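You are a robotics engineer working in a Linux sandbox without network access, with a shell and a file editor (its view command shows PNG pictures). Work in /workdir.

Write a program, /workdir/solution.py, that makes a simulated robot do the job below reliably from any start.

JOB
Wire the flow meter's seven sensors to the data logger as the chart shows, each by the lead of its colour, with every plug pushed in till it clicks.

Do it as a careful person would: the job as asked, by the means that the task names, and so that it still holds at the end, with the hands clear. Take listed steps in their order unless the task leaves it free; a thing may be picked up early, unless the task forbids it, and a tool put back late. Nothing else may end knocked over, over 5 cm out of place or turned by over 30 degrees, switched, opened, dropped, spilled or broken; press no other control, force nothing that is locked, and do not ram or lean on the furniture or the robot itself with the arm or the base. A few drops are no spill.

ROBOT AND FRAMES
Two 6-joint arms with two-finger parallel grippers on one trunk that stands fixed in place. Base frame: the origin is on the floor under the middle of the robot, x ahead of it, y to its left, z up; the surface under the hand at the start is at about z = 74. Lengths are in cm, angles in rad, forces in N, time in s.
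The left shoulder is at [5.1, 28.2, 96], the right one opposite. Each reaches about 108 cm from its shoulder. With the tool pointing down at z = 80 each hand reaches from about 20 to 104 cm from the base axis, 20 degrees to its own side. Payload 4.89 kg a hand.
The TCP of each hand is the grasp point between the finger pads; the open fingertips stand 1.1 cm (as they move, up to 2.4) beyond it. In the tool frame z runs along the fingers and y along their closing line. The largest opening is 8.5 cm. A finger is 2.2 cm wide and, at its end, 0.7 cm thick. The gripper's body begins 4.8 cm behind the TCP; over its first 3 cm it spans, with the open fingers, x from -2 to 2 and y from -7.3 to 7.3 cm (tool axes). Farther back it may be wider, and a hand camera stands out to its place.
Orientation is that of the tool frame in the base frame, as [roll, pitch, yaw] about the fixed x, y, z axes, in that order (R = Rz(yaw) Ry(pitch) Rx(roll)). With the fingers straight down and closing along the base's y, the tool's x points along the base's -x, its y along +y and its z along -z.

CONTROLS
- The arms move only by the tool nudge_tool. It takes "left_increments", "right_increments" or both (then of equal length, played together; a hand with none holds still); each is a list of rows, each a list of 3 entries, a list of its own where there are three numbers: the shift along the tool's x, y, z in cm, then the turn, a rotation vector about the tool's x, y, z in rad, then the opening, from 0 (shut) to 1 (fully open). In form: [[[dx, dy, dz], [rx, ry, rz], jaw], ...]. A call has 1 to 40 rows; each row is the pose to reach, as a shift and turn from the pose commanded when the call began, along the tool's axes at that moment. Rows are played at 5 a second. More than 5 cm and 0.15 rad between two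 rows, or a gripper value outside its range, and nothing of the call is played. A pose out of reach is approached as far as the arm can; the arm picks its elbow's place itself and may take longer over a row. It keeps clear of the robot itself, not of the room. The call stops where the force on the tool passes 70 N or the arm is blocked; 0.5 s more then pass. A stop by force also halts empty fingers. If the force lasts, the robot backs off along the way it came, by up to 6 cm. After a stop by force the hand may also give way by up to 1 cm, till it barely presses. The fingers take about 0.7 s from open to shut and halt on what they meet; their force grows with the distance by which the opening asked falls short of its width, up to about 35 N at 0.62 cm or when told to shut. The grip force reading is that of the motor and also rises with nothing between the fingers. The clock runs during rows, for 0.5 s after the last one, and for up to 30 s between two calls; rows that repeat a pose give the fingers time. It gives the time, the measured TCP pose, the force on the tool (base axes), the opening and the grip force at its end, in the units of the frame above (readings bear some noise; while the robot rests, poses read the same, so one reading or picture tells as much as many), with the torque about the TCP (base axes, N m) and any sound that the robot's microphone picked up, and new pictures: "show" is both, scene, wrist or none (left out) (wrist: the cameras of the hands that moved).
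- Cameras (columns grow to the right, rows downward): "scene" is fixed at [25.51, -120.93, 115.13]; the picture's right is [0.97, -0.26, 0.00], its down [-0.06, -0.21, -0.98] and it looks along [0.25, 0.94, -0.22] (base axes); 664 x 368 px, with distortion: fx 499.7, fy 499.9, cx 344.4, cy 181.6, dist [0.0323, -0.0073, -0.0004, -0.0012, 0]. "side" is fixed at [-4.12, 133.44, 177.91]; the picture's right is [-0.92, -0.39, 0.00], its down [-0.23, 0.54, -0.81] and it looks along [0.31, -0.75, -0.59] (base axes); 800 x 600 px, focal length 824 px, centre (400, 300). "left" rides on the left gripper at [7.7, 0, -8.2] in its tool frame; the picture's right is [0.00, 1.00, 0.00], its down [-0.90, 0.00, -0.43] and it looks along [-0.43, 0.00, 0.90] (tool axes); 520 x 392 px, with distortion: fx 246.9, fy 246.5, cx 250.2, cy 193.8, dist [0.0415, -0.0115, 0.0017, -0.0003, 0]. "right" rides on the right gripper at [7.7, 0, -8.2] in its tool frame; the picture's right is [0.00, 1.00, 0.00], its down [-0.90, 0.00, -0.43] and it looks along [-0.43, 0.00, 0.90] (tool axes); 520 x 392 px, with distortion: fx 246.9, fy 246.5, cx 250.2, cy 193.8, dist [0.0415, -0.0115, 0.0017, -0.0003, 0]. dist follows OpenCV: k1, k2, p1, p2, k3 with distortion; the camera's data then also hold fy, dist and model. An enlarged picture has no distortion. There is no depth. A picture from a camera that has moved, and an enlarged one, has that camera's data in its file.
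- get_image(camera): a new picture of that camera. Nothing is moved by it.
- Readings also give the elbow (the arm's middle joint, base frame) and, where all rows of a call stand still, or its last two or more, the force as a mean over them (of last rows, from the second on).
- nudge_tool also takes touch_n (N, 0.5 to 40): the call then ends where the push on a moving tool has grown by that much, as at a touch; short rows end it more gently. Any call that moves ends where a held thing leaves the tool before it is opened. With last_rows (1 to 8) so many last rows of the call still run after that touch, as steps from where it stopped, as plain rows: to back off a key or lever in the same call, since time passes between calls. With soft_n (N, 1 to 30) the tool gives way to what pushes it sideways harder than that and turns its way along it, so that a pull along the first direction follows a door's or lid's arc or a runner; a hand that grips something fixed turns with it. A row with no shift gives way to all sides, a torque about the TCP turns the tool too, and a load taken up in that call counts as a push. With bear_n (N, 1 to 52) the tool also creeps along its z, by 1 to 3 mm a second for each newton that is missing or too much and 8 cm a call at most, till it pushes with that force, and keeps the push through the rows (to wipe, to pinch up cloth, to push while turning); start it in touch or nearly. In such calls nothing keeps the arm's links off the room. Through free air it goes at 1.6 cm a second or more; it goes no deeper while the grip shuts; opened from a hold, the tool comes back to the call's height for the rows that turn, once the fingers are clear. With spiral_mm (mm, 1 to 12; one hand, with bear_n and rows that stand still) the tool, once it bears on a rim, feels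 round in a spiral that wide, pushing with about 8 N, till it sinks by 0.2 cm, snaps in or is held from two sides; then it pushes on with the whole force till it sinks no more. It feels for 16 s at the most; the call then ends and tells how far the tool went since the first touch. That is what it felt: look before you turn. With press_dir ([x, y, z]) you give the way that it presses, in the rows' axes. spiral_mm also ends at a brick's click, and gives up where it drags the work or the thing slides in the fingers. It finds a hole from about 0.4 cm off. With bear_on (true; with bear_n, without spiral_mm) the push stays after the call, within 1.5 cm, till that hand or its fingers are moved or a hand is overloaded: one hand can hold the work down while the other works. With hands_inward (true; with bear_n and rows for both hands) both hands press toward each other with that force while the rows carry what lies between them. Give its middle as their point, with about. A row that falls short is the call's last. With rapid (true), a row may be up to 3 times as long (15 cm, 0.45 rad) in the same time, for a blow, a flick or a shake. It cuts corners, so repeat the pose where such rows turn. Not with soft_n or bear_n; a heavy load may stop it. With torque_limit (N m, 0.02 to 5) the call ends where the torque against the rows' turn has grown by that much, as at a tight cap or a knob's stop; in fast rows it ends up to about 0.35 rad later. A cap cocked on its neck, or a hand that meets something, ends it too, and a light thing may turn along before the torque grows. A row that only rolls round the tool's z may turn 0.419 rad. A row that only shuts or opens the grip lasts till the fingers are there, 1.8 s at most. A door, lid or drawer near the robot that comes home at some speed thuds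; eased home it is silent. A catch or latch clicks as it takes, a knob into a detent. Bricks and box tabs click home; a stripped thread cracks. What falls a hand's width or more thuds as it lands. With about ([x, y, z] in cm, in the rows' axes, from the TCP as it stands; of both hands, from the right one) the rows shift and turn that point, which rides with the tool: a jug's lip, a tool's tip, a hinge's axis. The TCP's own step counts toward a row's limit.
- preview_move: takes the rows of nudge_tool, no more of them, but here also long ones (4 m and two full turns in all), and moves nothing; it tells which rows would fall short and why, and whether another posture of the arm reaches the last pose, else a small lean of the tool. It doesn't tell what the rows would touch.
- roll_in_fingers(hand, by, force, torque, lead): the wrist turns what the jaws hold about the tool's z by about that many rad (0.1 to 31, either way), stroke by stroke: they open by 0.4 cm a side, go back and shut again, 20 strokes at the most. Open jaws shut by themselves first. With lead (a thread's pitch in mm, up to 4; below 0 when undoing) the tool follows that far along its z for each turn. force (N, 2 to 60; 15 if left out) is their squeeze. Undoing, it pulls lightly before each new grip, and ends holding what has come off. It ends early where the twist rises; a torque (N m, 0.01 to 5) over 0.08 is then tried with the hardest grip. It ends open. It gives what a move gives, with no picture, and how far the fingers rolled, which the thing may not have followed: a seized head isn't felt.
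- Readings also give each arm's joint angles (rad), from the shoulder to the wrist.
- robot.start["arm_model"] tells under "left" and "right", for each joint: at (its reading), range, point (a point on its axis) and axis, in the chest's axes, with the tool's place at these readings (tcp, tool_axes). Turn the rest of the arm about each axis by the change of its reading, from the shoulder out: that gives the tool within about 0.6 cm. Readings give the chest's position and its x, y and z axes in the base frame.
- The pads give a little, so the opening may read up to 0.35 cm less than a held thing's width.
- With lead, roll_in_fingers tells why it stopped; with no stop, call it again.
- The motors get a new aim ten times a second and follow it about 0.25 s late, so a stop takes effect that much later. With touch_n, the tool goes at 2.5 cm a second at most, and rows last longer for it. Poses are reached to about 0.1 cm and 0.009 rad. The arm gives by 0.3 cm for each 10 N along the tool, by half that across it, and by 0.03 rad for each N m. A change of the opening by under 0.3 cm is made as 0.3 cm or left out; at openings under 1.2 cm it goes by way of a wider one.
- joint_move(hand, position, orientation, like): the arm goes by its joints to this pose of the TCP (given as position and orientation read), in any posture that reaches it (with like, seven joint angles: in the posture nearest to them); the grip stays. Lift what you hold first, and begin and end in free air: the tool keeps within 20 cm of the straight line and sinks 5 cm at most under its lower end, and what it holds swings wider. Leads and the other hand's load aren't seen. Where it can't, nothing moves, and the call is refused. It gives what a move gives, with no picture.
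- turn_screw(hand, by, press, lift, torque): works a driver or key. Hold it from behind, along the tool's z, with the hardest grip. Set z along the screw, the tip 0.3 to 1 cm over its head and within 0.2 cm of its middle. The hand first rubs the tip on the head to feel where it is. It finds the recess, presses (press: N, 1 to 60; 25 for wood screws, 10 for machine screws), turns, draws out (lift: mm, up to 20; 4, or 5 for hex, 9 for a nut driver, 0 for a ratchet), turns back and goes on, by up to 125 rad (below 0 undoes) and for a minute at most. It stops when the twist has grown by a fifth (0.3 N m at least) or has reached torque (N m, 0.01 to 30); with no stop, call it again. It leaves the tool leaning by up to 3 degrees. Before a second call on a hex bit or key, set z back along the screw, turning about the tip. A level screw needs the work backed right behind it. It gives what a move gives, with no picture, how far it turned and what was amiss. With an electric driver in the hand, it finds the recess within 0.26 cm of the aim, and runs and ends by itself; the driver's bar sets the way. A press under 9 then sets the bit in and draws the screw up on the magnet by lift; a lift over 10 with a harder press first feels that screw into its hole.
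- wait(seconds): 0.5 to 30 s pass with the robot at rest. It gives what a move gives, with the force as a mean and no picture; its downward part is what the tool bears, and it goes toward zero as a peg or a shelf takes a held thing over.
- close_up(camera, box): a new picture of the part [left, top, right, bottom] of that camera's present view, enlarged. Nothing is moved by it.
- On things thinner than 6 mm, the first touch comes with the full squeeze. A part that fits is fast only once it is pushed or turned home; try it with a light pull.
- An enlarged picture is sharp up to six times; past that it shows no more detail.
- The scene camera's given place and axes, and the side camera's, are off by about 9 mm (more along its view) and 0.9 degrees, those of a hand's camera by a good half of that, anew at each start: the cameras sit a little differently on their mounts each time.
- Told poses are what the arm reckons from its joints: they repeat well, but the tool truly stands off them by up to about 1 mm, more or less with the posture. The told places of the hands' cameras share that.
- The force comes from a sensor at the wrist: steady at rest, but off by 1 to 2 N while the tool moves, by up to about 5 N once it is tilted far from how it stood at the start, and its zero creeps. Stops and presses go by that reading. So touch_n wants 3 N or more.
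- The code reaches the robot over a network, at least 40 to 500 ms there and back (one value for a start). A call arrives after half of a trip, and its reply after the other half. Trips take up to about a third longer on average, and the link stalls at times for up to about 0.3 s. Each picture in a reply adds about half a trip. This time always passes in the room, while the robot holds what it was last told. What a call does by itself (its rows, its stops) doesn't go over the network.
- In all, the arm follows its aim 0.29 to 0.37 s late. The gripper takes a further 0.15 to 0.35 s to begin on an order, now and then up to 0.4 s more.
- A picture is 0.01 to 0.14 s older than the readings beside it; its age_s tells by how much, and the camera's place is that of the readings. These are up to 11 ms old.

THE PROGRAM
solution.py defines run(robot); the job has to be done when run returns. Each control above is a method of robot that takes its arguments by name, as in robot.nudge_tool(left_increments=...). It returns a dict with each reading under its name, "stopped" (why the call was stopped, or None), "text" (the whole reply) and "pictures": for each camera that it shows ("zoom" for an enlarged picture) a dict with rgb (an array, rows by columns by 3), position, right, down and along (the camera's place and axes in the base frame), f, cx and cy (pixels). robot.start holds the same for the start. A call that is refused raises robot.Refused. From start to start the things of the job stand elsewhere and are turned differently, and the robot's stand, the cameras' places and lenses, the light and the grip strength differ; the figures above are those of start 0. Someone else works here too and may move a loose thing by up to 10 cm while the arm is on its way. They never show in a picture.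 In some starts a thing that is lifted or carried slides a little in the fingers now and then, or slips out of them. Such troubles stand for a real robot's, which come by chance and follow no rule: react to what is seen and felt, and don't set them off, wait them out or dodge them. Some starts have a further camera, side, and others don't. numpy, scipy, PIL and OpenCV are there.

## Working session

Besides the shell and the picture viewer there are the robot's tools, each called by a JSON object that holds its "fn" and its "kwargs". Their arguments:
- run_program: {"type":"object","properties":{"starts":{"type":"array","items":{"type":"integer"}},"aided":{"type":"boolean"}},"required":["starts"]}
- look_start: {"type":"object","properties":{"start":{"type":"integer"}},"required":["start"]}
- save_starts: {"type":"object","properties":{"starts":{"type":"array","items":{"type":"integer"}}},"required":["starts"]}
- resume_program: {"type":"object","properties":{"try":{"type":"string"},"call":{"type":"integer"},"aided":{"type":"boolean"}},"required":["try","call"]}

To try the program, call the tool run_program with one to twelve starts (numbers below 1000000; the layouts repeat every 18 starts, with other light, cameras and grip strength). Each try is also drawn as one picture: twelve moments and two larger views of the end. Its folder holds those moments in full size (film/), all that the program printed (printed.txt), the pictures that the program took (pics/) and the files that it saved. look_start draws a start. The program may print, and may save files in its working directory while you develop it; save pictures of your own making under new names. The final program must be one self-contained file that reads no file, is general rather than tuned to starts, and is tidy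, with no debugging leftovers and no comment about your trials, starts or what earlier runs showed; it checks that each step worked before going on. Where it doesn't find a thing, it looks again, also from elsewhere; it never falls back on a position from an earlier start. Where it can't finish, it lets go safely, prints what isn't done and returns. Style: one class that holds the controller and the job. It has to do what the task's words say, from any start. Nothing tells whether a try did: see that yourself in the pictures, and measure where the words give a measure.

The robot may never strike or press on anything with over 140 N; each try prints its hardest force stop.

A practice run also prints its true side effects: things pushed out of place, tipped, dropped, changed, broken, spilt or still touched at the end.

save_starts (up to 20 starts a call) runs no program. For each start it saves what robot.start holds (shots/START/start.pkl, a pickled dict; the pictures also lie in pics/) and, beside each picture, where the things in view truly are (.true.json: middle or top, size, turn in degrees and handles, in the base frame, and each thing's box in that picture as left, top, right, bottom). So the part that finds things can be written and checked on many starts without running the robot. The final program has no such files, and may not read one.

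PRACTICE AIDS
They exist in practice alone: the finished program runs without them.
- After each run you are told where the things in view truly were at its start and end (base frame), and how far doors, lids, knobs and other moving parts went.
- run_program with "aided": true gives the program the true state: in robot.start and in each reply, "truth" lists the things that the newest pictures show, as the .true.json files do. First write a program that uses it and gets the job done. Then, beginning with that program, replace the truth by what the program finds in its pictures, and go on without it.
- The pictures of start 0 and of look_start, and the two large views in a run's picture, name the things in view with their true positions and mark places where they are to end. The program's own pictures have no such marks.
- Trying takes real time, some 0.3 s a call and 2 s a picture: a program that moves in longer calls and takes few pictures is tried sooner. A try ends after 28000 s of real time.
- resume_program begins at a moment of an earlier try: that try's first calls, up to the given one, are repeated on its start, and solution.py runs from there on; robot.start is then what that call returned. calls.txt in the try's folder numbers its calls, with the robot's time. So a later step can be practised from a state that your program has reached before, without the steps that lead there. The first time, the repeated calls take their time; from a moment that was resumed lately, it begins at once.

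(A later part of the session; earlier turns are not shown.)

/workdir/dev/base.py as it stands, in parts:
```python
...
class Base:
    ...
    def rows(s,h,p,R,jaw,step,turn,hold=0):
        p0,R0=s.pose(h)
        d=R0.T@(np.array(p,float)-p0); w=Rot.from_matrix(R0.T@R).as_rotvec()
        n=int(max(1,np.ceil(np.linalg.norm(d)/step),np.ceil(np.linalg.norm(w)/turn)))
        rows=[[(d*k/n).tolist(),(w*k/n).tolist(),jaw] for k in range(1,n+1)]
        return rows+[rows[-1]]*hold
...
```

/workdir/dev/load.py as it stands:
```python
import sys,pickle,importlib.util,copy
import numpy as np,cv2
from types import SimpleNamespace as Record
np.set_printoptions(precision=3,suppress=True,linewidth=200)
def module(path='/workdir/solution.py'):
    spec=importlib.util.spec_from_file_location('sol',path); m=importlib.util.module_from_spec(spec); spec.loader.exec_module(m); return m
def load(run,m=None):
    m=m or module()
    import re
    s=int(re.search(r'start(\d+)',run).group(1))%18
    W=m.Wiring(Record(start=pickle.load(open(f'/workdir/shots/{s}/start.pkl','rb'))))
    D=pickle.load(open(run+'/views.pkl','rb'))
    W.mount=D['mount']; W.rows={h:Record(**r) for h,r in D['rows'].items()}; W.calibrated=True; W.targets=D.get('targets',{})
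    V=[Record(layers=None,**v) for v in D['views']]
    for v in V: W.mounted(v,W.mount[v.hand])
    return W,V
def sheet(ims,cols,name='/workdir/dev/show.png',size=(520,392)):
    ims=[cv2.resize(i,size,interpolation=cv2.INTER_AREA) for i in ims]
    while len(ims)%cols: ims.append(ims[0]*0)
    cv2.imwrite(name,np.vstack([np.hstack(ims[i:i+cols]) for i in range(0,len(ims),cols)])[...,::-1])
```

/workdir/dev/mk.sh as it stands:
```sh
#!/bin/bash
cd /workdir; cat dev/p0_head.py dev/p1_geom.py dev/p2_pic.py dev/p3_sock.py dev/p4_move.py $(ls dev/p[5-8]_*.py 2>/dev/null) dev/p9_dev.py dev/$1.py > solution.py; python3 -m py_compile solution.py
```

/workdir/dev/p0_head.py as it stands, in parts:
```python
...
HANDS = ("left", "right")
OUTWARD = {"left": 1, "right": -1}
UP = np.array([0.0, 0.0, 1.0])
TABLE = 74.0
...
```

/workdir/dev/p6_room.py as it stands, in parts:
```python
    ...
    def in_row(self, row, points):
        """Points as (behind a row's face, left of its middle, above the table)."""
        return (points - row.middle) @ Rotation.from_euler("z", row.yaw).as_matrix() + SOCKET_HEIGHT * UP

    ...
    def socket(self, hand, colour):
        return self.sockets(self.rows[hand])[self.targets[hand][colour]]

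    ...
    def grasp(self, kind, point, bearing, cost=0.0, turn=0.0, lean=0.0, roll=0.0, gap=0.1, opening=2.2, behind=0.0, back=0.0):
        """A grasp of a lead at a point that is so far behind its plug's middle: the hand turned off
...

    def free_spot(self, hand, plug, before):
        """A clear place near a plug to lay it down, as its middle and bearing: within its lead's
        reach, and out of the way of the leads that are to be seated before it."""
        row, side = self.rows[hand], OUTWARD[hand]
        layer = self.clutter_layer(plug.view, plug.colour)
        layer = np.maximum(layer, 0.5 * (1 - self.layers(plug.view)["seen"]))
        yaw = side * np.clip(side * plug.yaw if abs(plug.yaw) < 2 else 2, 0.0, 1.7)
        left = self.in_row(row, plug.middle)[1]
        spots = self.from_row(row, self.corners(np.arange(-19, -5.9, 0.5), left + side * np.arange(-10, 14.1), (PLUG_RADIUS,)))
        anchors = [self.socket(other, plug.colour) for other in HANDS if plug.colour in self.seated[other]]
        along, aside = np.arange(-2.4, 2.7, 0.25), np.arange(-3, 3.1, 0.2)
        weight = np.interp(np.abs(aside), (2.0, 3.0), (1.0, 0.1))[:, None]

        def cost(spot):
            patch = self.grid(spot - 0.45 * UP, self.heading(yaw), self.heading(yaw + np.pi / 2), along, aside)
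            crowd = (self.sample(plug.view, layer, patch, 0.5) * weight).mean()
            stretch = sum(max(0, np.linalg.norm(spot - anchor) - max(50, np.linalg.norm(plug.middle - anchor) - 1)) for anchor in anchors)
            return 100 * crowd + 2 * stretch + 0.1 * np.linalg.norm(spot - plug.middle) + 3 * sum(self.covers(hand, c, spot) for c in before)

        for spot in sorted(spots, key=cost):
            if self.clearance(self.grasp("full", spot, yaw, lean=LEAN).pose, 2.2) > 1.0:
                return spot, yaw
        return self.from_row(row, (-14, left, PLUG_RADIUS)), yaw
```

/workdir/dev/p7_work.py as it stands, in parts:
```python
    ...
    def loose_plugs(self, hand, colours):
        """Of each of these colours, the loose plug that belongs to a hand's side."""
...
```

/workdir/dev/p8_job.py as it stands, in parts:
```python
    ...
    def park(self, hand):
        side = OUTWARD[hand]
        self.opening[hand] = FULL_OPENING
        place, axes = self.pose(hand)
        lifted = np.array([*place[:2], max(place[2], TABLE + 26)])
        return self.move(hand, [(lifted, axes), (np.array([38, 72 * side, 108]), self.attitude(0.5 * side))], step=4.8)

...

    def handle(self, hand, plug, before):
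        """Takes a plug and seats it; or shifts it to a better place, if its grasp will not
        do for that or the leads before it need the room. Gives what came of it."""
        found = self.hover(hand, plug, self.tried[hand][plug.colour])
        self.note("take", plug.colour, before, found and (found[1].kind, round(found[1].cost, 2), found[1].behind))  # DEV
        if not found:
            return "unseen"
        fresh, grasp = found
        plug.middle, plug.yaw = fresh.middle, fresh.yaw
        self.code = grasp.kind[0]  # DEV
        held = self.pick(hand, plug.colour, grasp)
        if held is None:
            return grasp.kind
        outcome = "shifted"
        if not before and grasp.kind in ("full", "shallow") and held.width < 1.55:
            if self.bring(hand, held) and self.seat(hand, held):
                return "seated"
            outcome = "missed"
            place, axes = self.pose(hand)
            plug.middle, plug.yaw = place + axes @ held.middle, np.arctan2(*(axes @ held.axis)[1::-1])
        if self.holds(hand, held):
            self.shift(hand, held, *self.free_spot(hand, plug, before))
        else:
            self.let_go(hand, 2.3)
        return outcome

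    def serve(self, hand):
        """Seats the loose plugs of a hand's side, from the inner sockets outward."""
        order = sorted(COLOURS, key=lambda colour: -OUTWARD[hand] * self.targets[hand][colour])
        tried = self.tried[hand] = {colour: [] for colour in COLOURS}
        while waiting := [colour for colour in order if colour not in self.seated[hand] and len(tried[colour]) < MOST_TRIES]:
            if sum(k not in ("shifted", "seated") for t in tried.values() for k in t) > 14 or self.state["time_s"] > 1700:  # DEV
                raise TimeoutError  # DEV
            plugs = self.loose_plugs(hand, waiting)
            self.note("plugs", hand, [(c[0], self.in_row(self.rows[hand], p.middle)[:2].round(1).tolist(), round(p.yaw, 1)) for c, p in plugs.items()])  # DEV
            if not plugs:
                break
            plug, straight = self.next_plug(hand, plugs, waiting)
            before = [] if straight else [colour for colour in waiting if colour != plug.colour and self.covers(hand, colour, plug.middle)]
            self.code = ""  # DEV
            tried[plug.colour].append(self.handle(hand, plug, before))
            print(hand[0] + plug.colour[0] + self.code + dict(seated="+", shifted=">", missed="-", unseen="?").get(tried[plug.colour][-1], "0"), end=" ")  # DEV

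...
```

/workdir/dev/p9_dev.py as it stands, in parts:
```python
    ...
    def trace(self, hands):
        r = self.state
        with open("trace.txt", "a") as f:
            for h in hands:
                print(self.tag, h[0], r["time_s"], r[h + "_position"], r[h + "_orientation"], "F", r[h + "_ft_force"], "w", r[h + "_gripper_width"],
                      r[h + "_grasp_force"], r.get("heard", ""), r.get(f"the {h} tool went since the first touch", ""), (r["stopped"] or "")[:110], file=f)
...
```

View /workdir/dev/show.png

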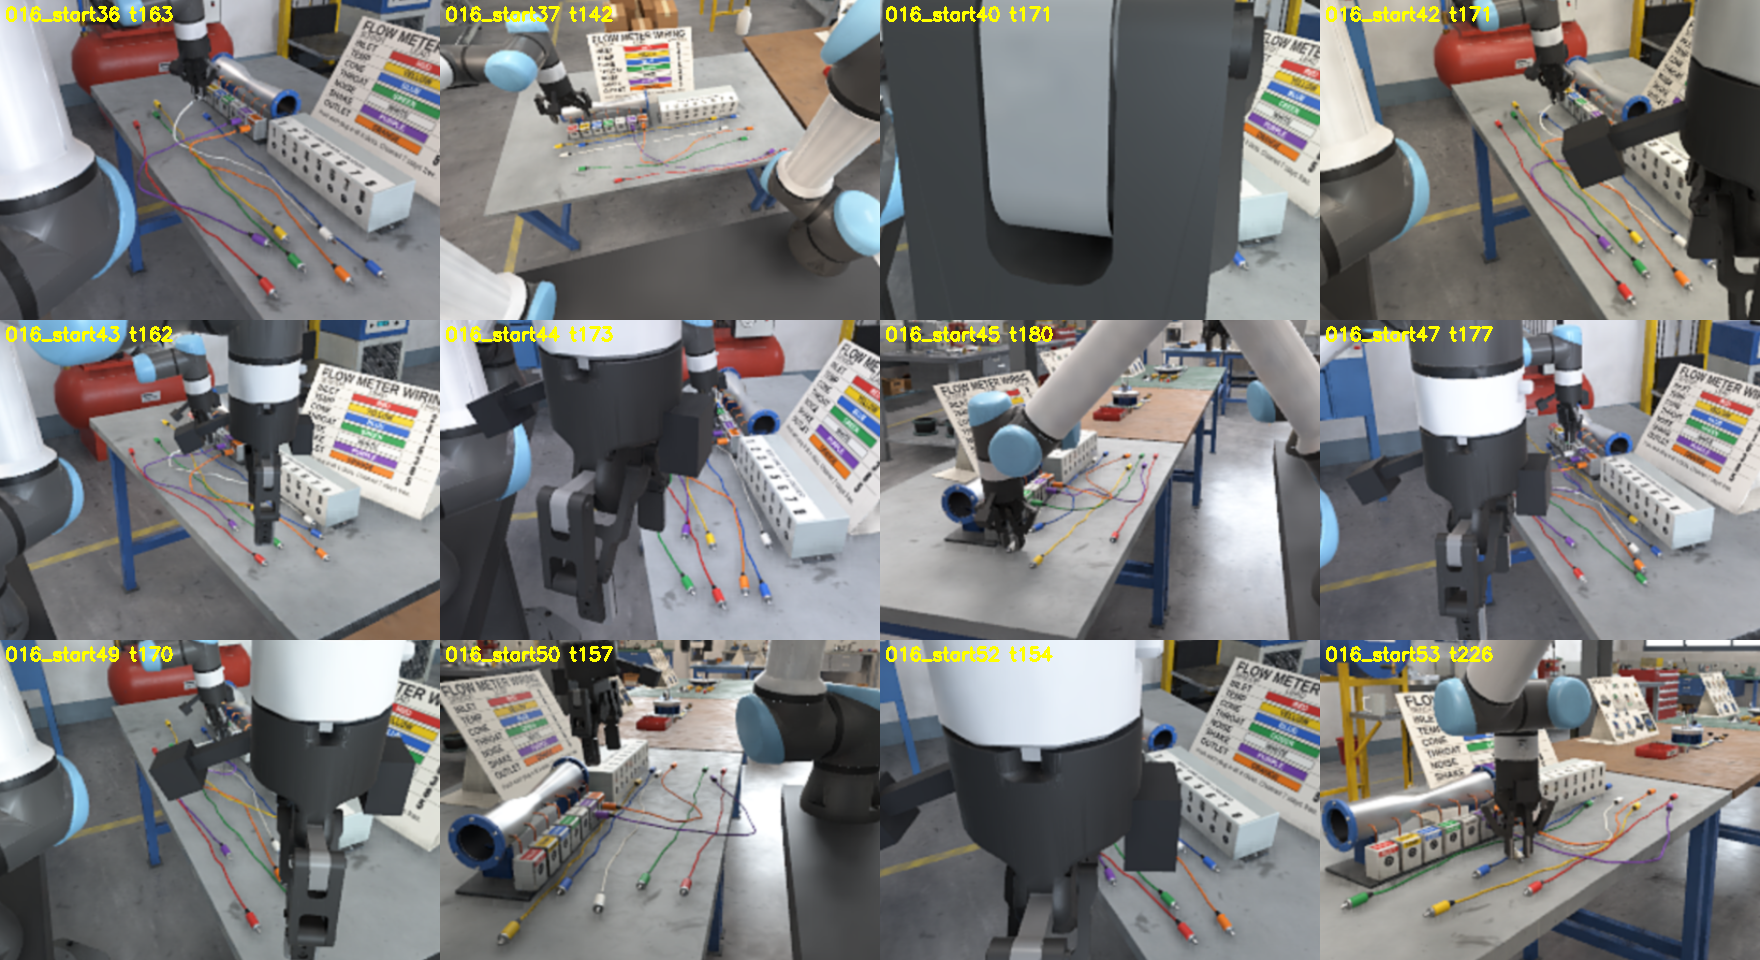

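```bash
cd /workdir/dev; cat > t31.py <<'EOF'
import glob,re,ast
S=dict(r=13.5,y=9,b=4.5,g=0,w=-4.5,p=-9,o=-13.5)
R=dict(b=13.65,r=9.75,w=5.85,y=1.95,o=-1.95,g=-5.85,p=-13.65)
for r in sorted(glob.glob('/workdir/runs/013*')+glob.glob('/workdir/runs/016*')):
    out=[];P={}
    for l in open(r+'/trace.txt'):
        if ' plugs ' in l: side=l.split()[3]; P={c:(p,y) for c,p,y in ast.literal_eval(l[l.index('['):])}
        elif ' take ' in l and ' [] ' in l and ('full' in l or 'shallow' in l):
            c=l.split()[3][0]; (b,le),y=P[c]
            t=le-S[c] if side=='left' else R[c]-le
            a=0.58*-b+0.7*t
            if a>19: out.append(f'{side[0]}{c} {a:.0f}')
    print(r[14:],' '.join(out))
EOF
python3 t31.py
```

```text
013_start20 lo 20 lp 30 rb 29 rr 22 ro 20
013_start21 lp 29 lg 19 rr 23 ro 19
013_start23 lo 22 lp 26 rb 25 rr 23
013_start24 lo 25 lp 28 rr 23
013_start26 lo 22 lp 29 ro 19 rr 20 rg 19 rr 20
013_start27 lo 22 lp 29 rb 22
013_start28 lo 20 lp 32 rr 22 rb 25 ro 19
013_start30 lo 22 lp 32 rr 22 rb 29
013_start32 lo 21 lp 29 lw 20 rb 23 rr 19 rw 22
013_start33 lp 28 rr 22 rb 25 ro 19
013_start34 lp 28 rr 22 rb 25 ro 20
013_start35 lo 19 lp 28 lw 22 rr 21 ro 21 rb 27
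016_start36 lo 20 lp 28 ro 20
016_start37 lo 22 lp 21 lw 20 rb 27 rr 24
016_start40 lo 21 lp 30 rb 26
016_start42 lo 22 lp 28 rr 23 rb 19 ro 20
016_start43 lp 29 lw 21 rb 22
016_start44 lo 22 lp 29 rw 19 rr 20
016_start45 lo 22 lp 29 rb 23
016_start47 lo 21 lp 31 rr 23 rb 27
016_start49 lo 22 lp 30 rr 23 rb 28
016_start50 lo 21 lp 29 lw 20 rr 23 rb 23 rw 19
016_start52 lp 28 rb 24 rr 22 ro 19
016_start53 lo 19 lp 28 rr 21 ro 21 rb 26
```

```bash
cd /workdir/dev; python3 - <<'EOF'
def sub(f,a,b):
    s=open(f).read(); assert s.count(a)==1,(f,a,s.count(a)); open(f,'w').write(s.replace(a,b))
sub('p0_head.py','OUTWARD = {"left": 1, "right": -1}\n','OTHER = {"left": "right", "right": "left"}\nOUTWARD = {"left": 1, "right": -1}\n')
sub('p6_room.py','''    def free_spot(self, hand, plug, before):
        """A clear place near a plug to lay it down, as its middle and bearing: within its lead's
        reach, and out of the way of the leads that are to be seated before it."""''','''    def slack(self, hand, plug):
        """The length of lead that would bow out too far toward the table's front edge once this plug is seated."""
        row = self.rows[hand]
        behind, left, _ = self.in_row(row, plug.middle) - self.in_row(row, self.socket(hand, plug.colour))
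        return left * OUTWARD[hand] - 0.8 * behind - 27

    def free_spot(self, hand, plug, before, outward):
        """A clear place near a plug to lay it down, as its middle and bearing: at least so far outward of
        it, within its lead's reach, and out of the way of the leads that are to be seated before it."""''')
sub('p6_room.py','left + side * np.arange(-10, 14.1)','left + side * np.arange(outward, max(14.1, outward + 6))')
sub('p8_job.py','''    def handle(self, hand, plug, before):
        """Takes a plug and seats it; or shifts it to a better place, if its grasp will not
        do for that or the leads before it need the room. Gives what came of it."""''','''    def handle(self, hand, plug, before, draw=None):
        """Takes a plug and seats it; or shifts it to a better place, if its grasp will not do for that,
        the leads before it need the room or it is to be drawn outward. Gives what came of it."""''')
sub('p8_job.py','if not before and grasp.kind in','if not before and not draw and grasp.kind in')
sub('p8_job.py','self.free_spot(hand, plug, before))','self.free_spot(hand, plug, before, draw or -10))')
sub('p8_job.py','''    def serve(self, hand):''','''    def take_up_slack(self, hand, plug):
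        """Has the other hand draw a lead along by its far plug, so that its slack pushes no other lead off the table."""
        other = OTHER[hand]
        self.park(hand)
        for far in self.loose_plugs(other, [plug.colour]).values():
            self.handle(other, far, [], self.slack(hand, plug))
        self.park(other)
        return "drawn"

    def serve(self, hand):''')
sub('p8_job.py','''            tried[plug.colour].append(self.handle(hand, plug, before))
''','''            draw = straight and plug.colour not in self.seated[OTHER[hand]] and self.slack(hand, plug) > 6
            if draw and tried[plug.colour].count("drawn") < 3:
                tried[plug.colour].append(self.take_up_slack(hand, plug))
            else:
                tried[plug.colour].append(self.handle(hand, plug, before))
''')
sub('p8_job.py','dict(seated="+", ','dict(drawn="~", seated="+", ')
sub('p8_job.py','k not in ("shifted", "seated")','k not in ("shifted", "seated", "drawn")')
EOF
./mk.sh x3; python3 fake.py 013_start34 2 | tail -3 | cut -c1-400; grep -n "hover\|take" ../runs/016_start36/calls.txt | head -3; awk '$2+0>80 && $2+0<96' ../runs/016_start36/calls.txt
```

```text
lpb> lpb> lpb> lob> lob> lob> lob> lob> lob> lw? lpf~ lwb> lpb~ lob> lg? lwf+ lpb> lpf~ lb? lb? los+ lb? lgf+ lb? lrs> lb? lbs> lbc> lrb> lrs+ lyf+ lb? lp? lbs+ lpc> lpc> lpc> lpc> rr? rw? rpb> rpb> rrb> rrb> rpb> rwb> rrb> rbe> rwb> rwb> rbe> rbe> rb? rys+ rbb> ro? rob> rof+ rgf+ rrb> rbb> rpc> rwe> rrb> rpc> rbb> rwe> rpb> rrb> rwb> rpf+ rbb> rrb> rwb> rbb> rrb> rwe> rbb> rrb> rwb> rbf+ rwe> rwb
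1528
36 80.5 s nudge_tool
37 82.4 s nudge_tool
38 84.1 s nudge_tool
39 88.0 s nudge_tool
40 88.2 s get_image
41 94.0 s nudge_tool
42 94.2 s get_image
```

```bash
cd /workdir/dev; python3 - <<'EOF'
def sub(f,a,b):
    s=open(f).read(); assert s.count(a)==1,(f,a,s.count(a)); open(f,'w').write(s.replace(a,b))
sub('p8_job.py','            self.handle(other, far, [], self.slack(hand, plug))\n','            self.tried[other][far.colour].append(self.handle(other, far, [], self.slack(hand, plug)))\n')
EOF
./mk.sh x3
```

```text
(no output)
```

{"fn": "run_program", "kwargs": {"starts": [54,56,57,59,62,64,66,68,69,70,71,60]}}

```text
start 54: the program ran to its end; ended at 834 s after 303 calls; force stops 0; side effects: none; picture: runs/017_start54/film.png
truly, at the start (base frame, cm): red lead middle [45.5, -1.7, 74.2]; red plug middle [45.6, 30.3, 74.7], turned 180.0 degrees; red plug middle [45.3, -33.7, 74.7], turned 0.0 degrees; yellow lead middle [54.3, 7.6, 74.2]; yellow plug middle [54.8, 39.5, 74.7], turned 179.0 degrees; yellow plug middle [53.9, -24.4, 74.7], turned -1.0 degrees; blue lead middle [62.8, -6.4, 74.2]; blue plug middle [63.5, 25.6, 74.7], turned 179.0 degrees; blue plug middle [62.1, -38.4, 74.7], turned -1.0 degrees; green lead middle [52.0, 0.7, 74.2]; green plug middle [52.0, 32.7, 74.7], turned -180.0 degrees; green plug middle [52.1, -31.3, 74.7], turned 0.0 degrees; white lead middle [60.8, 7.0, 74.2]; white plug middle [60.8, 39.0, 74.7], turned 180.0 degrees; white plug middle [60.8, -25.0, 74.7], turned 0.0 degrees; purple lead middle [50.4, 8.6, 74.2]
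truly, at the end (base frame, cm): red lead middle [52.7, 16.1, 75.2]; red plug middle [66.0, 36.5, 77.6], turned 94.0 degrees; red plug middle [66.0, -4.7, 77.6], turned 93.0 degrees; yellow lead middle [54.7, 9.0, 75.1]; yellow plug middle [66.0, 32.0, 77.6], turned 93.0 degrees; yellow plug middle [66.0, -12.5, 77.6], turned 93.0 degrees; blue lead middle [59.7, 10.3, 75.2]; blue plug middle [66.0, 27.5, 77.6], turned 92.0 degrees; blue plug middle [66.0, -0.8, 77.6], turned 92.0 degrees; green lead middle [53.3, 1.3, 75.3]; green plug middle [66.0, 23.0, 77.6], turned 93.0 degrees; green plug middle [66.0, -20.3, 77.6], turned 93.0 degrees; white lead middle [57.7, 4.4, 75.0]; white plug middle [66.0, 18.5, 77.6], turned 92.0 degrees; white plug middle [66.0, -8.7, 77.6], turned 92.0 degrees; purple lead middle [53.3, -5.6, 75.2]
lof+ lpf~ lpf+ lwf+ lbf> lgf+ lrf> lbf+ lyf+ lrf+ rrf+ rbe> rbs+ rwf+ rys+ rof+ rgf+ rpf+

start 56: the program ran to its end; ended at 837 s after 305 calls; force stops 0; side effects: none; picture: runs/017_start56/film.png
truly, at the start (base frame, cm): red lead middle [61.9, -9.4, 74.2]; red plug middle [60.8, 22.6, 74.7], turned -178.0 degrees; red plug middle [62.9, -41.3, 74.7], turned 2.0 degrees; yellow lead middle [70.1, -2.6, 74.2]; yellow plug middle [69.3, 29.4, 74.7], turned -179.0 degrees; yellow plug middle [71.0, -34.6, 74.7], turned 1.0 degrees; blue lead middle [78.9, -10.2, 74.2]; blue plug middle [79.0, 21.8, 74.7], turned 180.0 degrees; blue plug middle [78.9, -42.2, 74.7], turned 0.0 degrees; green lead middle [67.4, -9.0, 74.2]; green plug middle [67.4, 23.0, 74.7], turned 180.0 degrees; green plug middle [67.4, -41.0, 74.7], turned 0.0 degrees; white lead middle [76.4, -2.0, 74.2]; white plug middle [77.1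, 30.0, 74.7], turned 178.0 degrees; white plug middle [75.5, -34.0, 74.7], turned -2.0 degrees; purple lead middle [63.3, -1.6, 74.2]
truly, at the end (base frame, cm): red lead middle [67.7, 6.0, 75.3]; red plug middle [81.0, 26.5, 77.6], turned 93.0 degrees; red plug middle [81.0, -14.7, 77.6], turned 93.0 degrees; yellow lead middle [69.0, -0.5, 75.1]; yellow plug middle [81.0, 22.0, 77.6], turned 93.0 degrees; yellow plug middle [81.0, -22.5, 77.6], turned 92.0 degrees; blue lead middle [75.0, 1.8, 75.4]; blue plug middle [81.0, 17.5, 77.6], turned 93.0 degrees; blue plug middle [81.0, -10.9, 77.6], turned -36.0 degrees; green lead middle [68.6, -7.7, 75.1]; green plug middle [81.0, 13.0, 77.6], turned 93.0 degrees; green plug middle [81.0, -30.3, 77.6], turned 93.0 degrees; white lead middle [71.8, -1.3, 75.2]; white plug middle [81.0, 8.5, 77.6], turned 92.0 degrees; white plug middle [81.0, -18.7, 77.6], turned 93.0 degrees; purple lead middle [68.0, -17.6, 75.3]
lof+ lps~ lps+ lwf+ lgf+ lbe> lbf+ lrf> lyf+ lrf+ rbe> rbf+ rrs+ rws+ ryf+ rof+ rgf+ rpf+

start 57: the program ran to its end; ended at 826 s after 339 calls; force stops 0; side effects: none; picture: runs/017_start57/film.png
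truly, at the start (base frame, cm): red lead middle [61.9, -1.7, 74.2]; red plug middle [62.5, 30.3, 74.7], turned 179.0 degrees; red plug middle [61.3, -33.7, 74.7], turned -1.0 degrees; yellow lead middle [75.4, 14.3, 74.3]; yellow plug middle [69.1, 45.5, 74.7], turned -168.0 degrees; yellow plug middle [81.6, -16.5, 74.7], turned -7.0 degrees; blue lead middle [79.3, 0.6, 74.2]; blue plug middle [79.5, 32.3, 74.7], turned 172.0 degrees; blue plug middle [80.5, -30.9, 74.7], turned 13.0 degrees; green lead middle [68.7, 6.6, 74.2]; green plug middle [68.1, 38.5, 74.7], turned -179.0 degrees; green plug middle [69.4, -25.4, 74.7], turned 1.0 degrees; white lead middle [76.4, 6.6, 74.3]; white plug middle [77.3, 38.5, 74.7], turned 178.0 degrees; white plug middle [76.4, -25.2, 74.7], turned -1.0 degrees; purple lead middle [64.2, 8.4, 74.2]
truly, at the end (base frame, cm): red lead middle [67.7, 16.2, 75.2]; red plug middle [81.0, 36.5, 77.6], turned 92.0 degrees; red plug middle [81.0, -4.7, 77.6], turned 91.0 degrees; yellow lead middle [70.4, 12.2, 75.2]; yellow plug middle [81.0, 32.0, 77.6], turned 92.0 degrees; yellow plug middle [81.0, -12.5, 77.6], turned 90.0 degrees; blue lead middle [73.8, 10.4, 75.1]; blue plug middle [81.0, 27.5, 77.6], turned 90.0 degrees; blue plug middle [81.0, -0.8, 77.6], turned 88.0 degrees; green lead middle [68.0, 1.5, 75.5]; green plug middle [81.0, 23.0, 77.6], turned 92.0 degrees; green plug middle [81.0, -20.3, 77.6], turned 92.0 degrees; white lead middle [68.3, 3.5, 75.1]; white plug middle [81.0, 18.5, 77.6], turned 94.0 degrees; white plug middle [81.0, -8.6, 77.6], turned 91.0 degrees; purple lead middle [68.3, -5.5, 75.6]
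lof+ lpf~ lwf+ lgf+ lpb> lpf+ lrf> lbe> lbf+ lyf+ lrf+ rrf+ rwf+ rbe> rbf+ rye> ryf+ rof+ rgf+ rpf+ !rg 0.19

start 59: the program ran to its end; ended at 763 s after 295 calls; force stops 0; side effects: none; picture: runs/017_start59/film.png
truly, at the start (base frame, cm): red lead middle [56.6, -8.6, 74.2]; red plug middle [55.0, 23.2, 74.7], turned -168.0 degrees; red plug middle [56.1, -40.6, 74.7], turned -1.0 degrees; yellow lead middle [63.7, 4.7, 74.2]; yellow plug middle [63.4, 36.6, 74.7], turned -179.0 degrees; yellow plug middle [64.1, -27.3, 74.7], turned 0.0 degrees; blue lead middle [74.2, -7.7, 74.2]; blue plug middle [72.9, 24.3, 74.7], turned -178.0 degrees; blue plug middle [75.6, -39.6, 74.7], turned 2.0 degrees; green lead middle [62.1, -4.7, 74.2]; green plug middle [62.1, 27.3, 74.7], turned 180.0 degrees; green plug middle [62.0, -36.7, 74.7], turned -1.0 degrees; white lead middle [70.4, 2.1, 74.2]; white plug middle [70.6, 34.1, 74.7], turned 179.0 degrees; white plug middle [70.1, -29.9, 74.7], turned -1.0 degrees; purple lead middle [58.1, -1.8, 74.2]
truly, at the end (base frame, cm): red lead middle [62.7, 11.0, 75.4]; red plug middle [75.9, 31.5, 77.6], turned 93.0 degrees; red plug middle [76.0, -9.7, 77.6], turned 90.0 degrees; yellow lead middle [64.5, 4.8, 75.1]; yellow plug middle [75.9, 27.0, 77.6], turned 93.0 degrees; yellow plug middle [76.0, -17.5, 77.5], turned 94.0 degrees; blue lead middle [68.6, 9.1, 75.2]; blue plug middle [76.0, 22.5, 77.6], turned 93.0 degrees; blue plug middle [76.0, -5.8, 77.6], turned 93.0 degrees; green lead middle [63.5, -3.3, 75.2]; green plug middle [76.0, 18.0, 77.6], turned 93.0 degrees; green plug middle [76.0, -25.3, 77.6], turned 92.0 degrees; white lead middle [68.0, 1.0, 75.1]; white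 plug middle [76.0, 13.5, 77.6], turned 92.0 degrees; white plug middle [76.0, -13.6, 77.6], turned 90.0 degrees; purple lead middle [62.9, -12.4, 75.3]
lof+ lpf~ lpf- lpf+ lwf+ lbf+ lgs+ lyf+ lrf+ rbe> rbf+ rrs+ rws+ ryf+ rof+ rgf+ rpf+

start 62: the program ran to its end; ended at 1055 s after 363 calls; force stops 0; side effects: none; picture: runs/017_start62/film.png
truly, at the start (base frame, cm): red lead middle [49.9, -15.7, 74.2]; red plug middle [46.3, 16.0, 74.7], turned -174.0 degrees; red plug middle [52.6, -47.5, 74.7], turned 5.0 degrees; yellow lead middle [54.5, -2.0, 74.2]; yellow plug middle [54.6, 30.0, 74.7], turned -180.0 degrees; yellow plug middle [54.6, -33.9, 74.7], turned 0.0 degrees; blue lead middle [61.8, -15.9, 74.3]; blue plug middle [66.3, 15.2, 74.7], turned 154.0 degrees; blue plug middle [60.3, -47.8, 74.7], turned -4.0 degrees; green lead middle [50.2, -12.9, 74.4]; green plug middle [51.5, 18.0, 74.7], turned -167.0 degrees; green plug middle [48.3, -43.8, 74.7], turned 12.0 degrees; white lead middle [64.7, -4.3, 74.2]; white plug middle [62.5, 27.1, 74.7], turned 168.0 degrees; white plug middle [66.2, -36.1, 74.7], turned 3.0 degrees; purple lead middle [51.5, 0.8, 74.4]
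truly, at the end (base frame, cm): red lead middle [52.7, 5.2, 75.1]; red plug middle [66.0, 26.5, 77.6], turned 92.0 degrees; red plug middle [66.0, -14.7, 77.6], turned 92.0 degrees; yellow lead middle [54.9, -1.5, 75.1]; yellow plug middle [66.0, 22.0, 77.6], turned 92.0 degrees; yellow plug middle [66.0, -22.5, 77.6], turned 91.0 degrees; blue lead middle [59.1, -0.6, 75.6]; blue plug middle [66.0, 17.5, 77.6], turned 91.0 degrees; blue plug middle [66.0, -10.8, 77.6], turned 90.0 degrees; green lead middle [53.5, -8.5, 75.3]; green plug middle [66.0, 13.0, 77.6], turned -91.0 degrees; green plug middle [66.0, -30.3, 77.6], turned 90.0 degrees; white lead middle [59.8, -7.8, 75.5]; white plug middle [66.0, 8.5, 77.6], turned 91.0 degrees; white plug middle [66.0, -18.7, 77.6], turned 90.0 degrees; purple lead middle [53.8, -17.2, 75.2]
lof+ lps~ lpb> lpf+ lbe> lwf+ lrf> lgs+ lbf+ lyf+ lrf+ rrf+ rbe> rbf+ ryf+ rof+ rwe> rwf- rwf- rwf+ rgb> rgf+ rpf+

start 64: the program ran to its end; ended at 915 s after 333 calls; force stops 0; side effects: none; picture: runs/017_start64/film.png
truly, at the start (base frame, cm): red lead middle [50.8, 7.1, 74.2]; red plug middle [50.2, 39.1, 74.7], turned -179.0 degrees; red plug middle [51.5, -24.8, 74.7], turned 1.0 degrees; yellow lead middle [60.0, 13.8, 74.2]; yellow plug middle [60.4, 45.7, 74.7], turned 180.0 degrees; yellow plug middle [59.8, -18.2, 74.7], turned -1.0 degrees; blue lead middle [69.0, 4.8, 74.3]; blue plug middle [71.3, 36.4, 74.8], turned 159.0 degrees; blue plug middle [69.0, -27.1, 74.7], turned -1.0 degrees; green lead middle [57.4, 4.5, 74.2]; green plug middle [57.1, 36.5, 74.7], turned -180.0 degrees; green plug middle [57.7, -27.4, 74.7], turned 0.0 degrees; white lead middle [70.2, 12.1,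 74.3]; white plug middle [69.5, 44.0, 74.7], turned -179.0 degrees; white plug middle [70.8, -19.8, 74.7], turned -1.0 degrees; purple lead middle [52.8, 14.9, 74.2]
truly, at the end (base frame, cm): red lead middle [57.6, 21.5, 75.4]; red plug middle [71.0, 41.5, 77.6], turned 91.0 degrees; red plug middle [71.0, 0.3, 77.6], turned 91.0 degrees; yellow lead middle [59.5, 14.4, 75.1]; yellow plug middle [71.0, 37.0, 77.6], turned 91.0 degrees; yellow plug middle [71.0, -7.6, 77.6], turned 92.0 degrees; blue lead middle [63.8, 15.5, 75.2]; blue plug middle [71.0, 32.5, 77.6], turned 91.0 degrees; blue plug middle [71.0, 4.2, 77.6], turned 90.0 degrees; green lead middle [59.1, 5.9, 75.2]; green plug middle [71.0, 28.0, 77.6], turned 92.0 degrees; green plug middle [71.0, -15.3, 77.6], turned 89.0 degrees; white lead middle [63.4, 4.3, 75.6]; white plug middle [71.0, 23.5, 77.6], turned 91.0 degrees; white plug middle [71.0, -3.7, 77.6], turned 91.0 degrees; purple lead middle [58.0, -2.4, 75.4]
lof+ lpf~ lpf+ lgf+ lwe> lwf+ lbe> lbf+ lyf+ lrf+ rrs+ rbe> rbf+ ryf+ rof+ rgf+ rwe> rwf+ rpf+ !lg 0.15

start 66: the program ran to its end; ended at 796 s after 305 calls; force stops 0; side effects: none; picture: runs/017_start66/film.png
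truly, at the start (base frame, cm): red lead middle [50.9, 7.9, 74.2]; red plug middle [50.8, 39.9, 74.7], turned -180.0 degrees; red plug middle [51.1, -24.1, 74.7], turned 0.0 degrees; yellow lead middle [59.2, 16.4, 74.2]; yellow plug middle [58.7, 48.4, 74.7], turned -179.0 degrees; yellow plug middle [61.5, -15.4, 74.7], turned 13.0 degrees; blue lead middle [70.7, -0.9, 74.2]; blue plug middle [69.0, 31.0, 74.7], turned -175.0 degrees; blue plug middle [72.6, -32.8, 74.7], turned 3.0 degrees; green lead middle [58.1, 6.2, 74.2]; green plug middle [57.7, 38.2, 74.7], turned 179.0 degrees; green plug middle [59.2, -25.7, 74.7], turned 4.0 degrees; white lead middle [66.7, 10.0, 74.2]; white plug middle [67.3, 41.8, 74.7], turned -178.0 degrees; white plug middle [66.6, -21.8, 74.7], turned 1.0 degrees; purple lead middle [65.6, 23.5, 74.5]
truly, at the end (base frame, cm): red lead middle [58.2, 20.0, 75.4]; red plug middle [71.0, 41.5, 77.6], turned 92.0 degrees; red plug middle [71.0, 0.3, 77.6], turned 91.0 degrees; yellow lead middle [58.9, 15.1, 75.2]; yellow plug middle [71.0, 37.0, 77.6], turned 92.0 degrees; yellow plug middle [71.0, -7.5, 77.6], turned 91.0 degrees; blue lead middle [67.0, 11.3, 75.2]; blue plug middle [71.0, 32.5, 77.6], turned 91.0 degrees; blue plug middle [71.0, 4.2, 77.6], turned 89.0 degrees; green lead middle [58.6, 8.0, 75.3]; green plug middle [71.0, 28.0, 77.6], turned 92.0 degrees; green plug middle [71.0, -15.3, 77.6], turned 90.0 degrees; white lead middle [62.3, 5.0, 75.4]; white plug middle [71.0, 23.5, 77.6], turned 93.0 degrees; white plug middle [71.0, -3.6, 77.6], turned 90.0 degrees; purple lead middle [57.9, -1.9, 75.6]
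los+ lpe~ lpf+ lwf+ lbe> lbf+ lgs+ lrf+ lyf+ rbr> rbf+ rrs+ ryf+ rof+ rgf+ rwr> rwf+ rpf+

start 68: the program ran to its end; ended at 47 s after 27 calls; force stops 0; side effects: none; picture: runs/017_start68/film.png
truly, at the start (base frame, cm): red lead middle [31.3, -49.1, 74.2]; red plug middle [31.4, -17.1, 74.7], turned 180.0 degrees; red plug middle [31.1, -81.1, 74.7], turned -1.0 degrees; yellow lead middle [51.7, -34.2, 74.2]; yellow plug middle [51.5, -2.2, 74.7], turned -180.0 degrees; yellow plug middle [51.8, -66.2, 74.7], turned 0.0 degrees; blue lead middle [50.0, -46.1, 74.2]; blue plug middle [49.3, -14.1, 74.7], turned -179.0 degrees; blue plug middle [50.8, -78.0, 74.7], turned 1.0 degrees; green lead middle [37.2, -49.6, 74.2]; green plug middle [38.0, -17.6, 74.7], turned 179.0 degrees; green plug middle [36.4, -81.5, 74.7], turned -2.0 degrees; white lead middle [46.3, -42.3, 74.2]; white plug middle [42.7, -10.8, 74.7], turned -166.0 degrees; white plug middle [48.2, -73.8, 74.7], turned -10.0 degrees; purple lead middle [33.1, -42.5, 74.2]
truly, at the end (base frame, cm): red lead middle [31.3, -49.1, 74.2]; red plug middle [31.4, -17.1, 74.7], turned 180.0 degrees; red plug middle [31.1, -81.1, 74.7], turned -1.0 degrees; yellow lead middle [51.7, -34.2, 74.2]; yellow plug middle [51.5, -2.2, 74.7], turned -180.0 degrees; yellow plug middle [51.8, -66.2, 74.7], turned 0.0 degrees; blue lead middle [50.0, -46.1, 74.2]; blue plug middle [49.3, -14.1, 74.7], turned -179.0 degrees; blue plug middle [50.8, -78.0, 74.7], turned 1.0 degrees; green lead middle [37.2, -49.6, 74.2]; green plug middle [38.0, -17.6, 74.7], turned 179.0 degrees; green plug middle [36.4, -81.5, 74.7], turned -2.0 degrees; white lead middle [46.3, -42.3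, 74.2]; white plug middle [42.7, -10.8, 74.7], turned -166.0 degrees; white plug middle [48.2, -73.8, 74.7], turned -10.0 degrees; purple lead middle [33.1, -42.5, 74.2]
The sockets, their labels or the chart could not be read.
Not clicked home in the flow meter: red, orange, yellow, green, blue, purple, white.
Not clicked home in the data logger: red, orange, yellow, green, blue, purple, white.

start 69: the program ran to its end; ended at 739 s after 299 calls; force stops 0; side effects: none; picture: runs/017_start69/film.png
truly, at the start (base frame, cm): red lead middle [50.9, -14.5, 74.2]; red plug middle [49.9, 17.5, 74.7], turned -178.0 degrees; red plug middle [52.0, -46.4, 74.7], turned 2.0 degrees; yellow lead middle [63.1, -0.2, 74.3]; yellow plug middle [67.5, 31.1, 74.7], turned 174.0 degrees; yellow plug middle [59.1, -31.4, 74.7], turned 4.0 degrees; blue lead middle [69.2, -23.0, 74.2]; blue plug middle [68.5, 9.0, 74.7], turned -179.0 degrees; blue plug middle [69.9, -55.0, 74.7], turned 1.0 degrees; green lead middle [57.4, -14.0, 74.2]; green plug middle [57.4, 18.0, 74.7], turned -180.0 degrees; green plug middle [57.4, -46.0, 74.7], turned 0.0 degrees; white lead middle [66.0, -8.0, 74.2]; white plug middle [65.6, 24.0, 74.8], turned -179.0 degrees; white plug middle [65.8, -40.0, 74.7], turned 0.0 degrees; purple lead middle [55.1, -7.1, 74.2]
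truly, at the end (base frame, cm): red lead middle [57.6, 1.1, 75.4]; red plug middle [71.0, 21.5, 77.6], turned 93.0 degrees; red plug middle [71.0, -19.7, 77.6], turned 92.0 degrees; yellow lead middle [58.9, -4.5, 75.4]; yellow plug middle [71.0, 17.0, 77.6], turned 93.0 degrees; yellow plug middle [71.0, -27.5, 77.6], turned 92.0 degrees; blue lead middle [65.6, -6.3, 75.2]; blue plug middle [71.0, 12.5, 77.6], turned 93.0 degrees; blue plug middle [71.0, -15.8, 77.6], turned 93.0 degrees; green lead middle [58.3, -14.2, 75.2]; green plug middle [71.0, 8.0, 77.6], turned 93.0 degrees; green plug middle [71.0, -35.3, 77.6], turned 93.0 degrees; white lead middle [66.2, -8.8, 75.1]; white plug middle [71.0, 3.5, 77.6], turned 91.0 degrees; white plug middle [71.0, -23.6, 77.6], turned -90.0 degrees; purple lead middle [58.0, -21.4, 75.3]
lof+ lpf~ lpf+ lbf- lbf+ lws+ lgf+ lyf+ lrf+ rbe> rbf+ rrs+ rws+ ryf+ rof+ rgf+ rpf+

start 70: the program ran to its end; ended at 815 s after 319 calls; force stops 0; side effects: none; picture: runs/017_start70/film.png
truly, at the start (base frame, cm): red lead middle [61.5, -19.4, 74.2]; red plug middle [62.0, 12.2, 74.7], turned -179.0 degrees; red plug middle [64.7, -50.9, 74.7], turned 2.0 degrees; yellow lead middle [71.0, 1.7, 74.2]; yellow plug middle [71.8, 33.6, 74.7], turned 179.0 degrees; yellow plug middle [70.6, -30.3, 74.7], turned -1.0 degrees; blue lead middle [78.1, -20.2, 74.2]; blue plug middle [81.2, 11.4, 74.7], turned 162.0 degrees; blue plug middle [78.1, -52.2, 74.7], turned 0.0 degrees; green lead middle [66.0, -12.1, 74.2]; green plug middle [67.4, 19.8, 74.7], turned 177.0 degrees; green plug middle [66.0, -44.0, 74.7], turned 7.0 degrees; white lead middle [76.6, -0.7, 74.2]; white plug middle [77.4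, 31.3, 74.7], turned 178.0 degrees; white plug middle [75.8, -32.7, 74.7], turned -2.0 degrees; purple lead middle [63.3, -2.6, 74.3]
truly, at the end (base frame, cm): red lead middle [67.7, 4.7, 75.3]; red plug middle [80.9, 26.5, 77.6], turned 93.0 degrees; red plug middle [81.0, -14.7, 77.6], turned 92.0 degrees; yellow lead middle [69.3, -0.8, 75.0]; yellow plug middle [80.9, 22.0, 77.6], turned 94.0 degrees; yellow plug middle [81.0, -22.5, 77.6], turned 93.0 degrees; blue lead middle [67.2, 1.4, 75.2]; blue plug middle [81.0, 17.5, 77.6], turned 92.0 degrees; blue plug middle [81.0, -10.9, 77.6], turned 93.0 degrees; green lead middle [69.0, -9.0, 75.1]; green plug middle [81.0, 13.0, 77.6], turned 93.0 degrees; green plug middle [81.0, -30.3, 77.6], turned 93.0 degrees; white lead middle [75.6, -5.4, 75.3]; white plug middle [81.0, 8.6, 77.6], turned 91.0 degrees; white plug middle [81.0, -18.6, 77.6], turned -90.0 degrees; purple lead middle [69.6, -14.3, 75.3]
los+ lpf~ lpc> lpf+ lbe> lwf+ lrf> lgs+ lbf+ lyf+ lrf+ rbf+ rrs- rrf+ rws+ rys+ rof+ rgf+ rpf+

start 71: the program ran to its end; ended at 835 s after 321 calls; force stops 0; side effects: none; picture: runs/017_start71/film.png
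truly, at the start (base frame, cm): red lead middle [54.3, -10.7, 74.2]; red plug middle [52.3, 21.3, 74.7], turned -177.0 degrees; red plug middle [56.3, -42.6, 74.7], turned 3.0 degrees; yellow lead middle [59.4, 3.3, 74.2]; yellow plug middle [58.9, 35.3, 74.7], turned -179.0 degrees; yellow plug middle [60.0, -28.6, 74.7], turned 1.0 degrees; blue lead middle [72.6, -17.4, 74.3]; blue plug middle [67.7, 14.2, 74.7], turned -170.0 degrees; blue plug middle [76.3, -49.2, 74.7], turned 7.0 degrees; green lead middle [69.4, 7.7, 74.2]; green plug middle [70.0, 39.1, 74.7], turned 180.0 degrees; green plug middle [70.0, -23.5, 74.7], turned 10.0 degrees; white lead middle [64.2, 5.0, 74.2]; white plug middle [63.0, 37.0, 74.7], turned -178.0 degrees; white plug middle [65.3, -26.9, 74.7], turned 2.0 degrees; purple lead middle [52.0, -1.2, 74.2]
truly, at the end (base frame, cm): red lead middle [57.7, 10.9, 75.2]; red plug middle [71.0, 31.5, 77.6], turned 94.0 degrees; red plug middle [71.0, -9.7, 77.6], turned 93.0 degrees; yellow lead middle [59.6, 3.7, 75.1]; yellow plug middle [71.0, 27.0, 77.6], turned 93.0 degrees; yellow plug middle [71.0, -17.5, 77.6], turned 92.0 degrees; blue lead middle [62.1, -0.9, 76.0]; blue plug middle [70.9, 22.5, 77.6], turned 91.0 degrees; blue plug middle [71.0, -5.9, 77.6], turned 93.0 degrees; green lead middle [63.3, -1.1, 75.2]; green plug middle [71.0, 18.0, 77.6], turned 92.0 degrees; green plug middle [71.0, -25.3, 77.6], turned -93.0 degrees; white lead middle [62.8, -1.6, 75.3]; white plug middle [71.0, 13.5, 77.5], turned 93.0 degrees; white plug middle [71.0, -13.7, 77.6], turned 94.0 degrees; purple lead middle [57.9, -12.0, 75.3]
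los+ lbf> lpf~ lps+ lwf+ lrf> lgf+ lbs+ lyf+ lrf+ rbr> rrs+ rws+ ryf+ rbr> rbf+ rge> rof+ rgf+ rpf+

start 60: the program ran to its end; ended at 1084 s after 419 calls; force stops 0; side effects: none; picture: runs/017_start60/film.png
truly, at the start (base frame, cm): red lead middle [51.8, -12.8, 74.2]; red plug middle [51.9, 19.2, 74.7], turned 180.0 degrees; red plug middle [51.8, -44.7, 74.7], turned -1.0 degrees; yellow lead middle [60.2, -3.0, 74.2]; yellow plug middle [60.2, 29.0, 74.7], turned -180.0 degrees; yellow plug middle [60.2, -35.0, 74.7], turned 0.0 degrees; blue lead middle [68.8, -12.0, 74.3]; blue plug middle [65.5, 19.3, 74.8], turned -163.0 degrees; blue plug middle [68.0, -43.9, 74.7], turned -1.0 degrees; green lead middle [57.2, -9.3, 74.2]; green plug middle [57.6, 22.7, 74.7], turned 179.0 degrees; green plug middle [56.8, -41.3, 74.7], turned -1.0 degrees; white lead middle [66.9, -4.3, 74.2]; white plug middle [68.6, 27.4, 74.7], turned -179.0 degrees; white plug middle [66.7, -36.1, 74.7], turned -2.0 degrees; purple lead middle [54.3, -2.5, 74.2]
truly, at the end (base frame, cm): red lead middle [58.8, 3.1, 75.4]; red plug middle [71.0, 26.5, 77.6], turned 94.0 degrees; red plug middle [71.0, -14.8, 77.6], turned 93.0 degrees; yellow lead middle [59.3, -0.3, 75.2]; yellow plug middle [71.0, 22.0, 77.6], turned 93.0 degrees; yellow plug middle [71.0, -22.5, 77.6], turned 90.0 degrees; blue lead middle [60.6, -0.1, 75.3]; blue plug middle [71.0, 17.5, 77.6], turned 93.0 degrees; blue plug middle [71.0, -10.9, 77.6], turned -92.0 degrees; green lead middle [59.0, -7.7, 75.0]; green plug middle [71.0, 13.0, 77.6], turned 91.0 degrees; green plug middle [71.0, -30.3, 77.6], turned 92.0 degrees; white lead middle [63.6, -6.1, 76.0];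 white plug middle [71.0, 8.5, 77.6], turned 93.0 degrees; white plug middle [71.0, -18.7, 77.6], turned -93.0 degrees; purple lead middle [58.9, -14.3, 75.7]
loc> loc~ lpf~ loc> lof+ lpb> lpc~ lwf+ lpb> lpc~ lpb> lbf> lgs+ lrf> lbf+ lyf+ lrf+ lpf+ rrf+ rwf+ ryf+ rbe> rbf+ rof+ rgc> rgf+ rpf+
```

```bash
cd /workdir; cut -c1-200 runs/017_start68/trace.txt; cd dev; python3 - <<'EOF'
from load import *
D=pickle.load(open('/workdir/runs/017_start68/views.pkl','rb'))
print(D['targets'])
ims=[]
for v in D['views']:
    im=v['rgb'][::-1,::-1].copy(); cv2.putText(im,f"{v['hand']} {v['tag']} t{v['time']:.0f}",(5,20),0,0.6,(255,255,0),2); ims.append(im)
sheet(ims,4,size=(440,332))
EOF
```

```text
 l 7.6 [38.0, 71.97, 107.94] [-3.138, -0.003, -2.644] F [0.0, -0.5, -0.6] w 8.53 0.1   
row r 10.0 [48.55, -65.85, 94.97] [3.138, 0.499, 3.138] F [0.0, 1.2, 0.3] w 8.53 0.0   
cal r 12.0 [47.27, -67.86, 88.71] [-3.138, 0.347, -2.534] F [0.1, 1.7, 0.1] w 8.53 0.1   
cal r 14.3 [41.54, -64.46, 84.07] [3.138, 0.883, -3.126] F [0.4, 2.4, -0.1] w 8.53 0.0   
cal r 16.6 [47.21, -60.68, 88.71] [3.141, 0.348, 2.543] F [-0.1, 1.0, -0.2] w 8.53 0.0   
# 16.6 calib right [ -0.04  -0.27   0.47  -0.    -0.     0.    52.42 -64.44  77.61  -0.     3.9 ] 0.07012045912817655 [8, 6, 8, 6]
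chart r 19.2 [52.41, -56.4, 105.64] [-3.134, 0.878, -3.138] F [-0.6, 2.3, 0.4] w 8.53 0.0   
chart r 22.1 [38.1, -71.97, 107.97] [3.14, 0.003, 2.648] F [-0.4, 0.9, -0.2] w 8.53 0.1   
row l 28.7 [48.78, -25.86, 94.81] [3.138, 0.501, -3.142] F [-1.3, -0.6, 1.0] w 8.53 0.1   
row l 30.3 [40.62, -25.84, 95.02] [3.142, 0.504, -3.142] F [0.0, 0.3, 0.9] w 8.53 0.1   
row l 32.3 [48.58, -13.84, 95.0] [-3.14, 0.501, 3.14] F [-1.3, -1.4, 0.8] w 8.53 0.0   
row l 34.9 [48.74, -37.92, 94.99] [-3.14, 0.496, -3.138] F [-0.3, 0.3, 0.7] w 8.53 0.0   
row l 37.6 [40.58, -13.82, 95.02] [-3.14, 0.499, -3.14] F [-0.9, -1.4, 0.4] w 8.53 0.1   
row l 40.0 [40.61, -37.84, 94.95] [3.137, 0.501, 3.141] F [-0.3, -0.6, 1.1] w 8.53 0.2   
row l 46.0 [38.14, 71.99, 107.85] [-3.136, 0.0, -2.644] F [0.1, -0.5, -0.3] w 8.53 0.1   
row r 47.1 [37.93, -72.02, 108.02] [3.14, 0.002, 2.639] F [0.3, 0.3, 0.0] w 8.53 0.1   
{'right': {'red': np.int64(1), 'yellow': np.int64(3), 'blue': np.int64(0), 'green': np.int64(5), 'purple': np.int64(7), 'orange': np.int64(4), 'white': np.int64(2)}, 'left': None}
```

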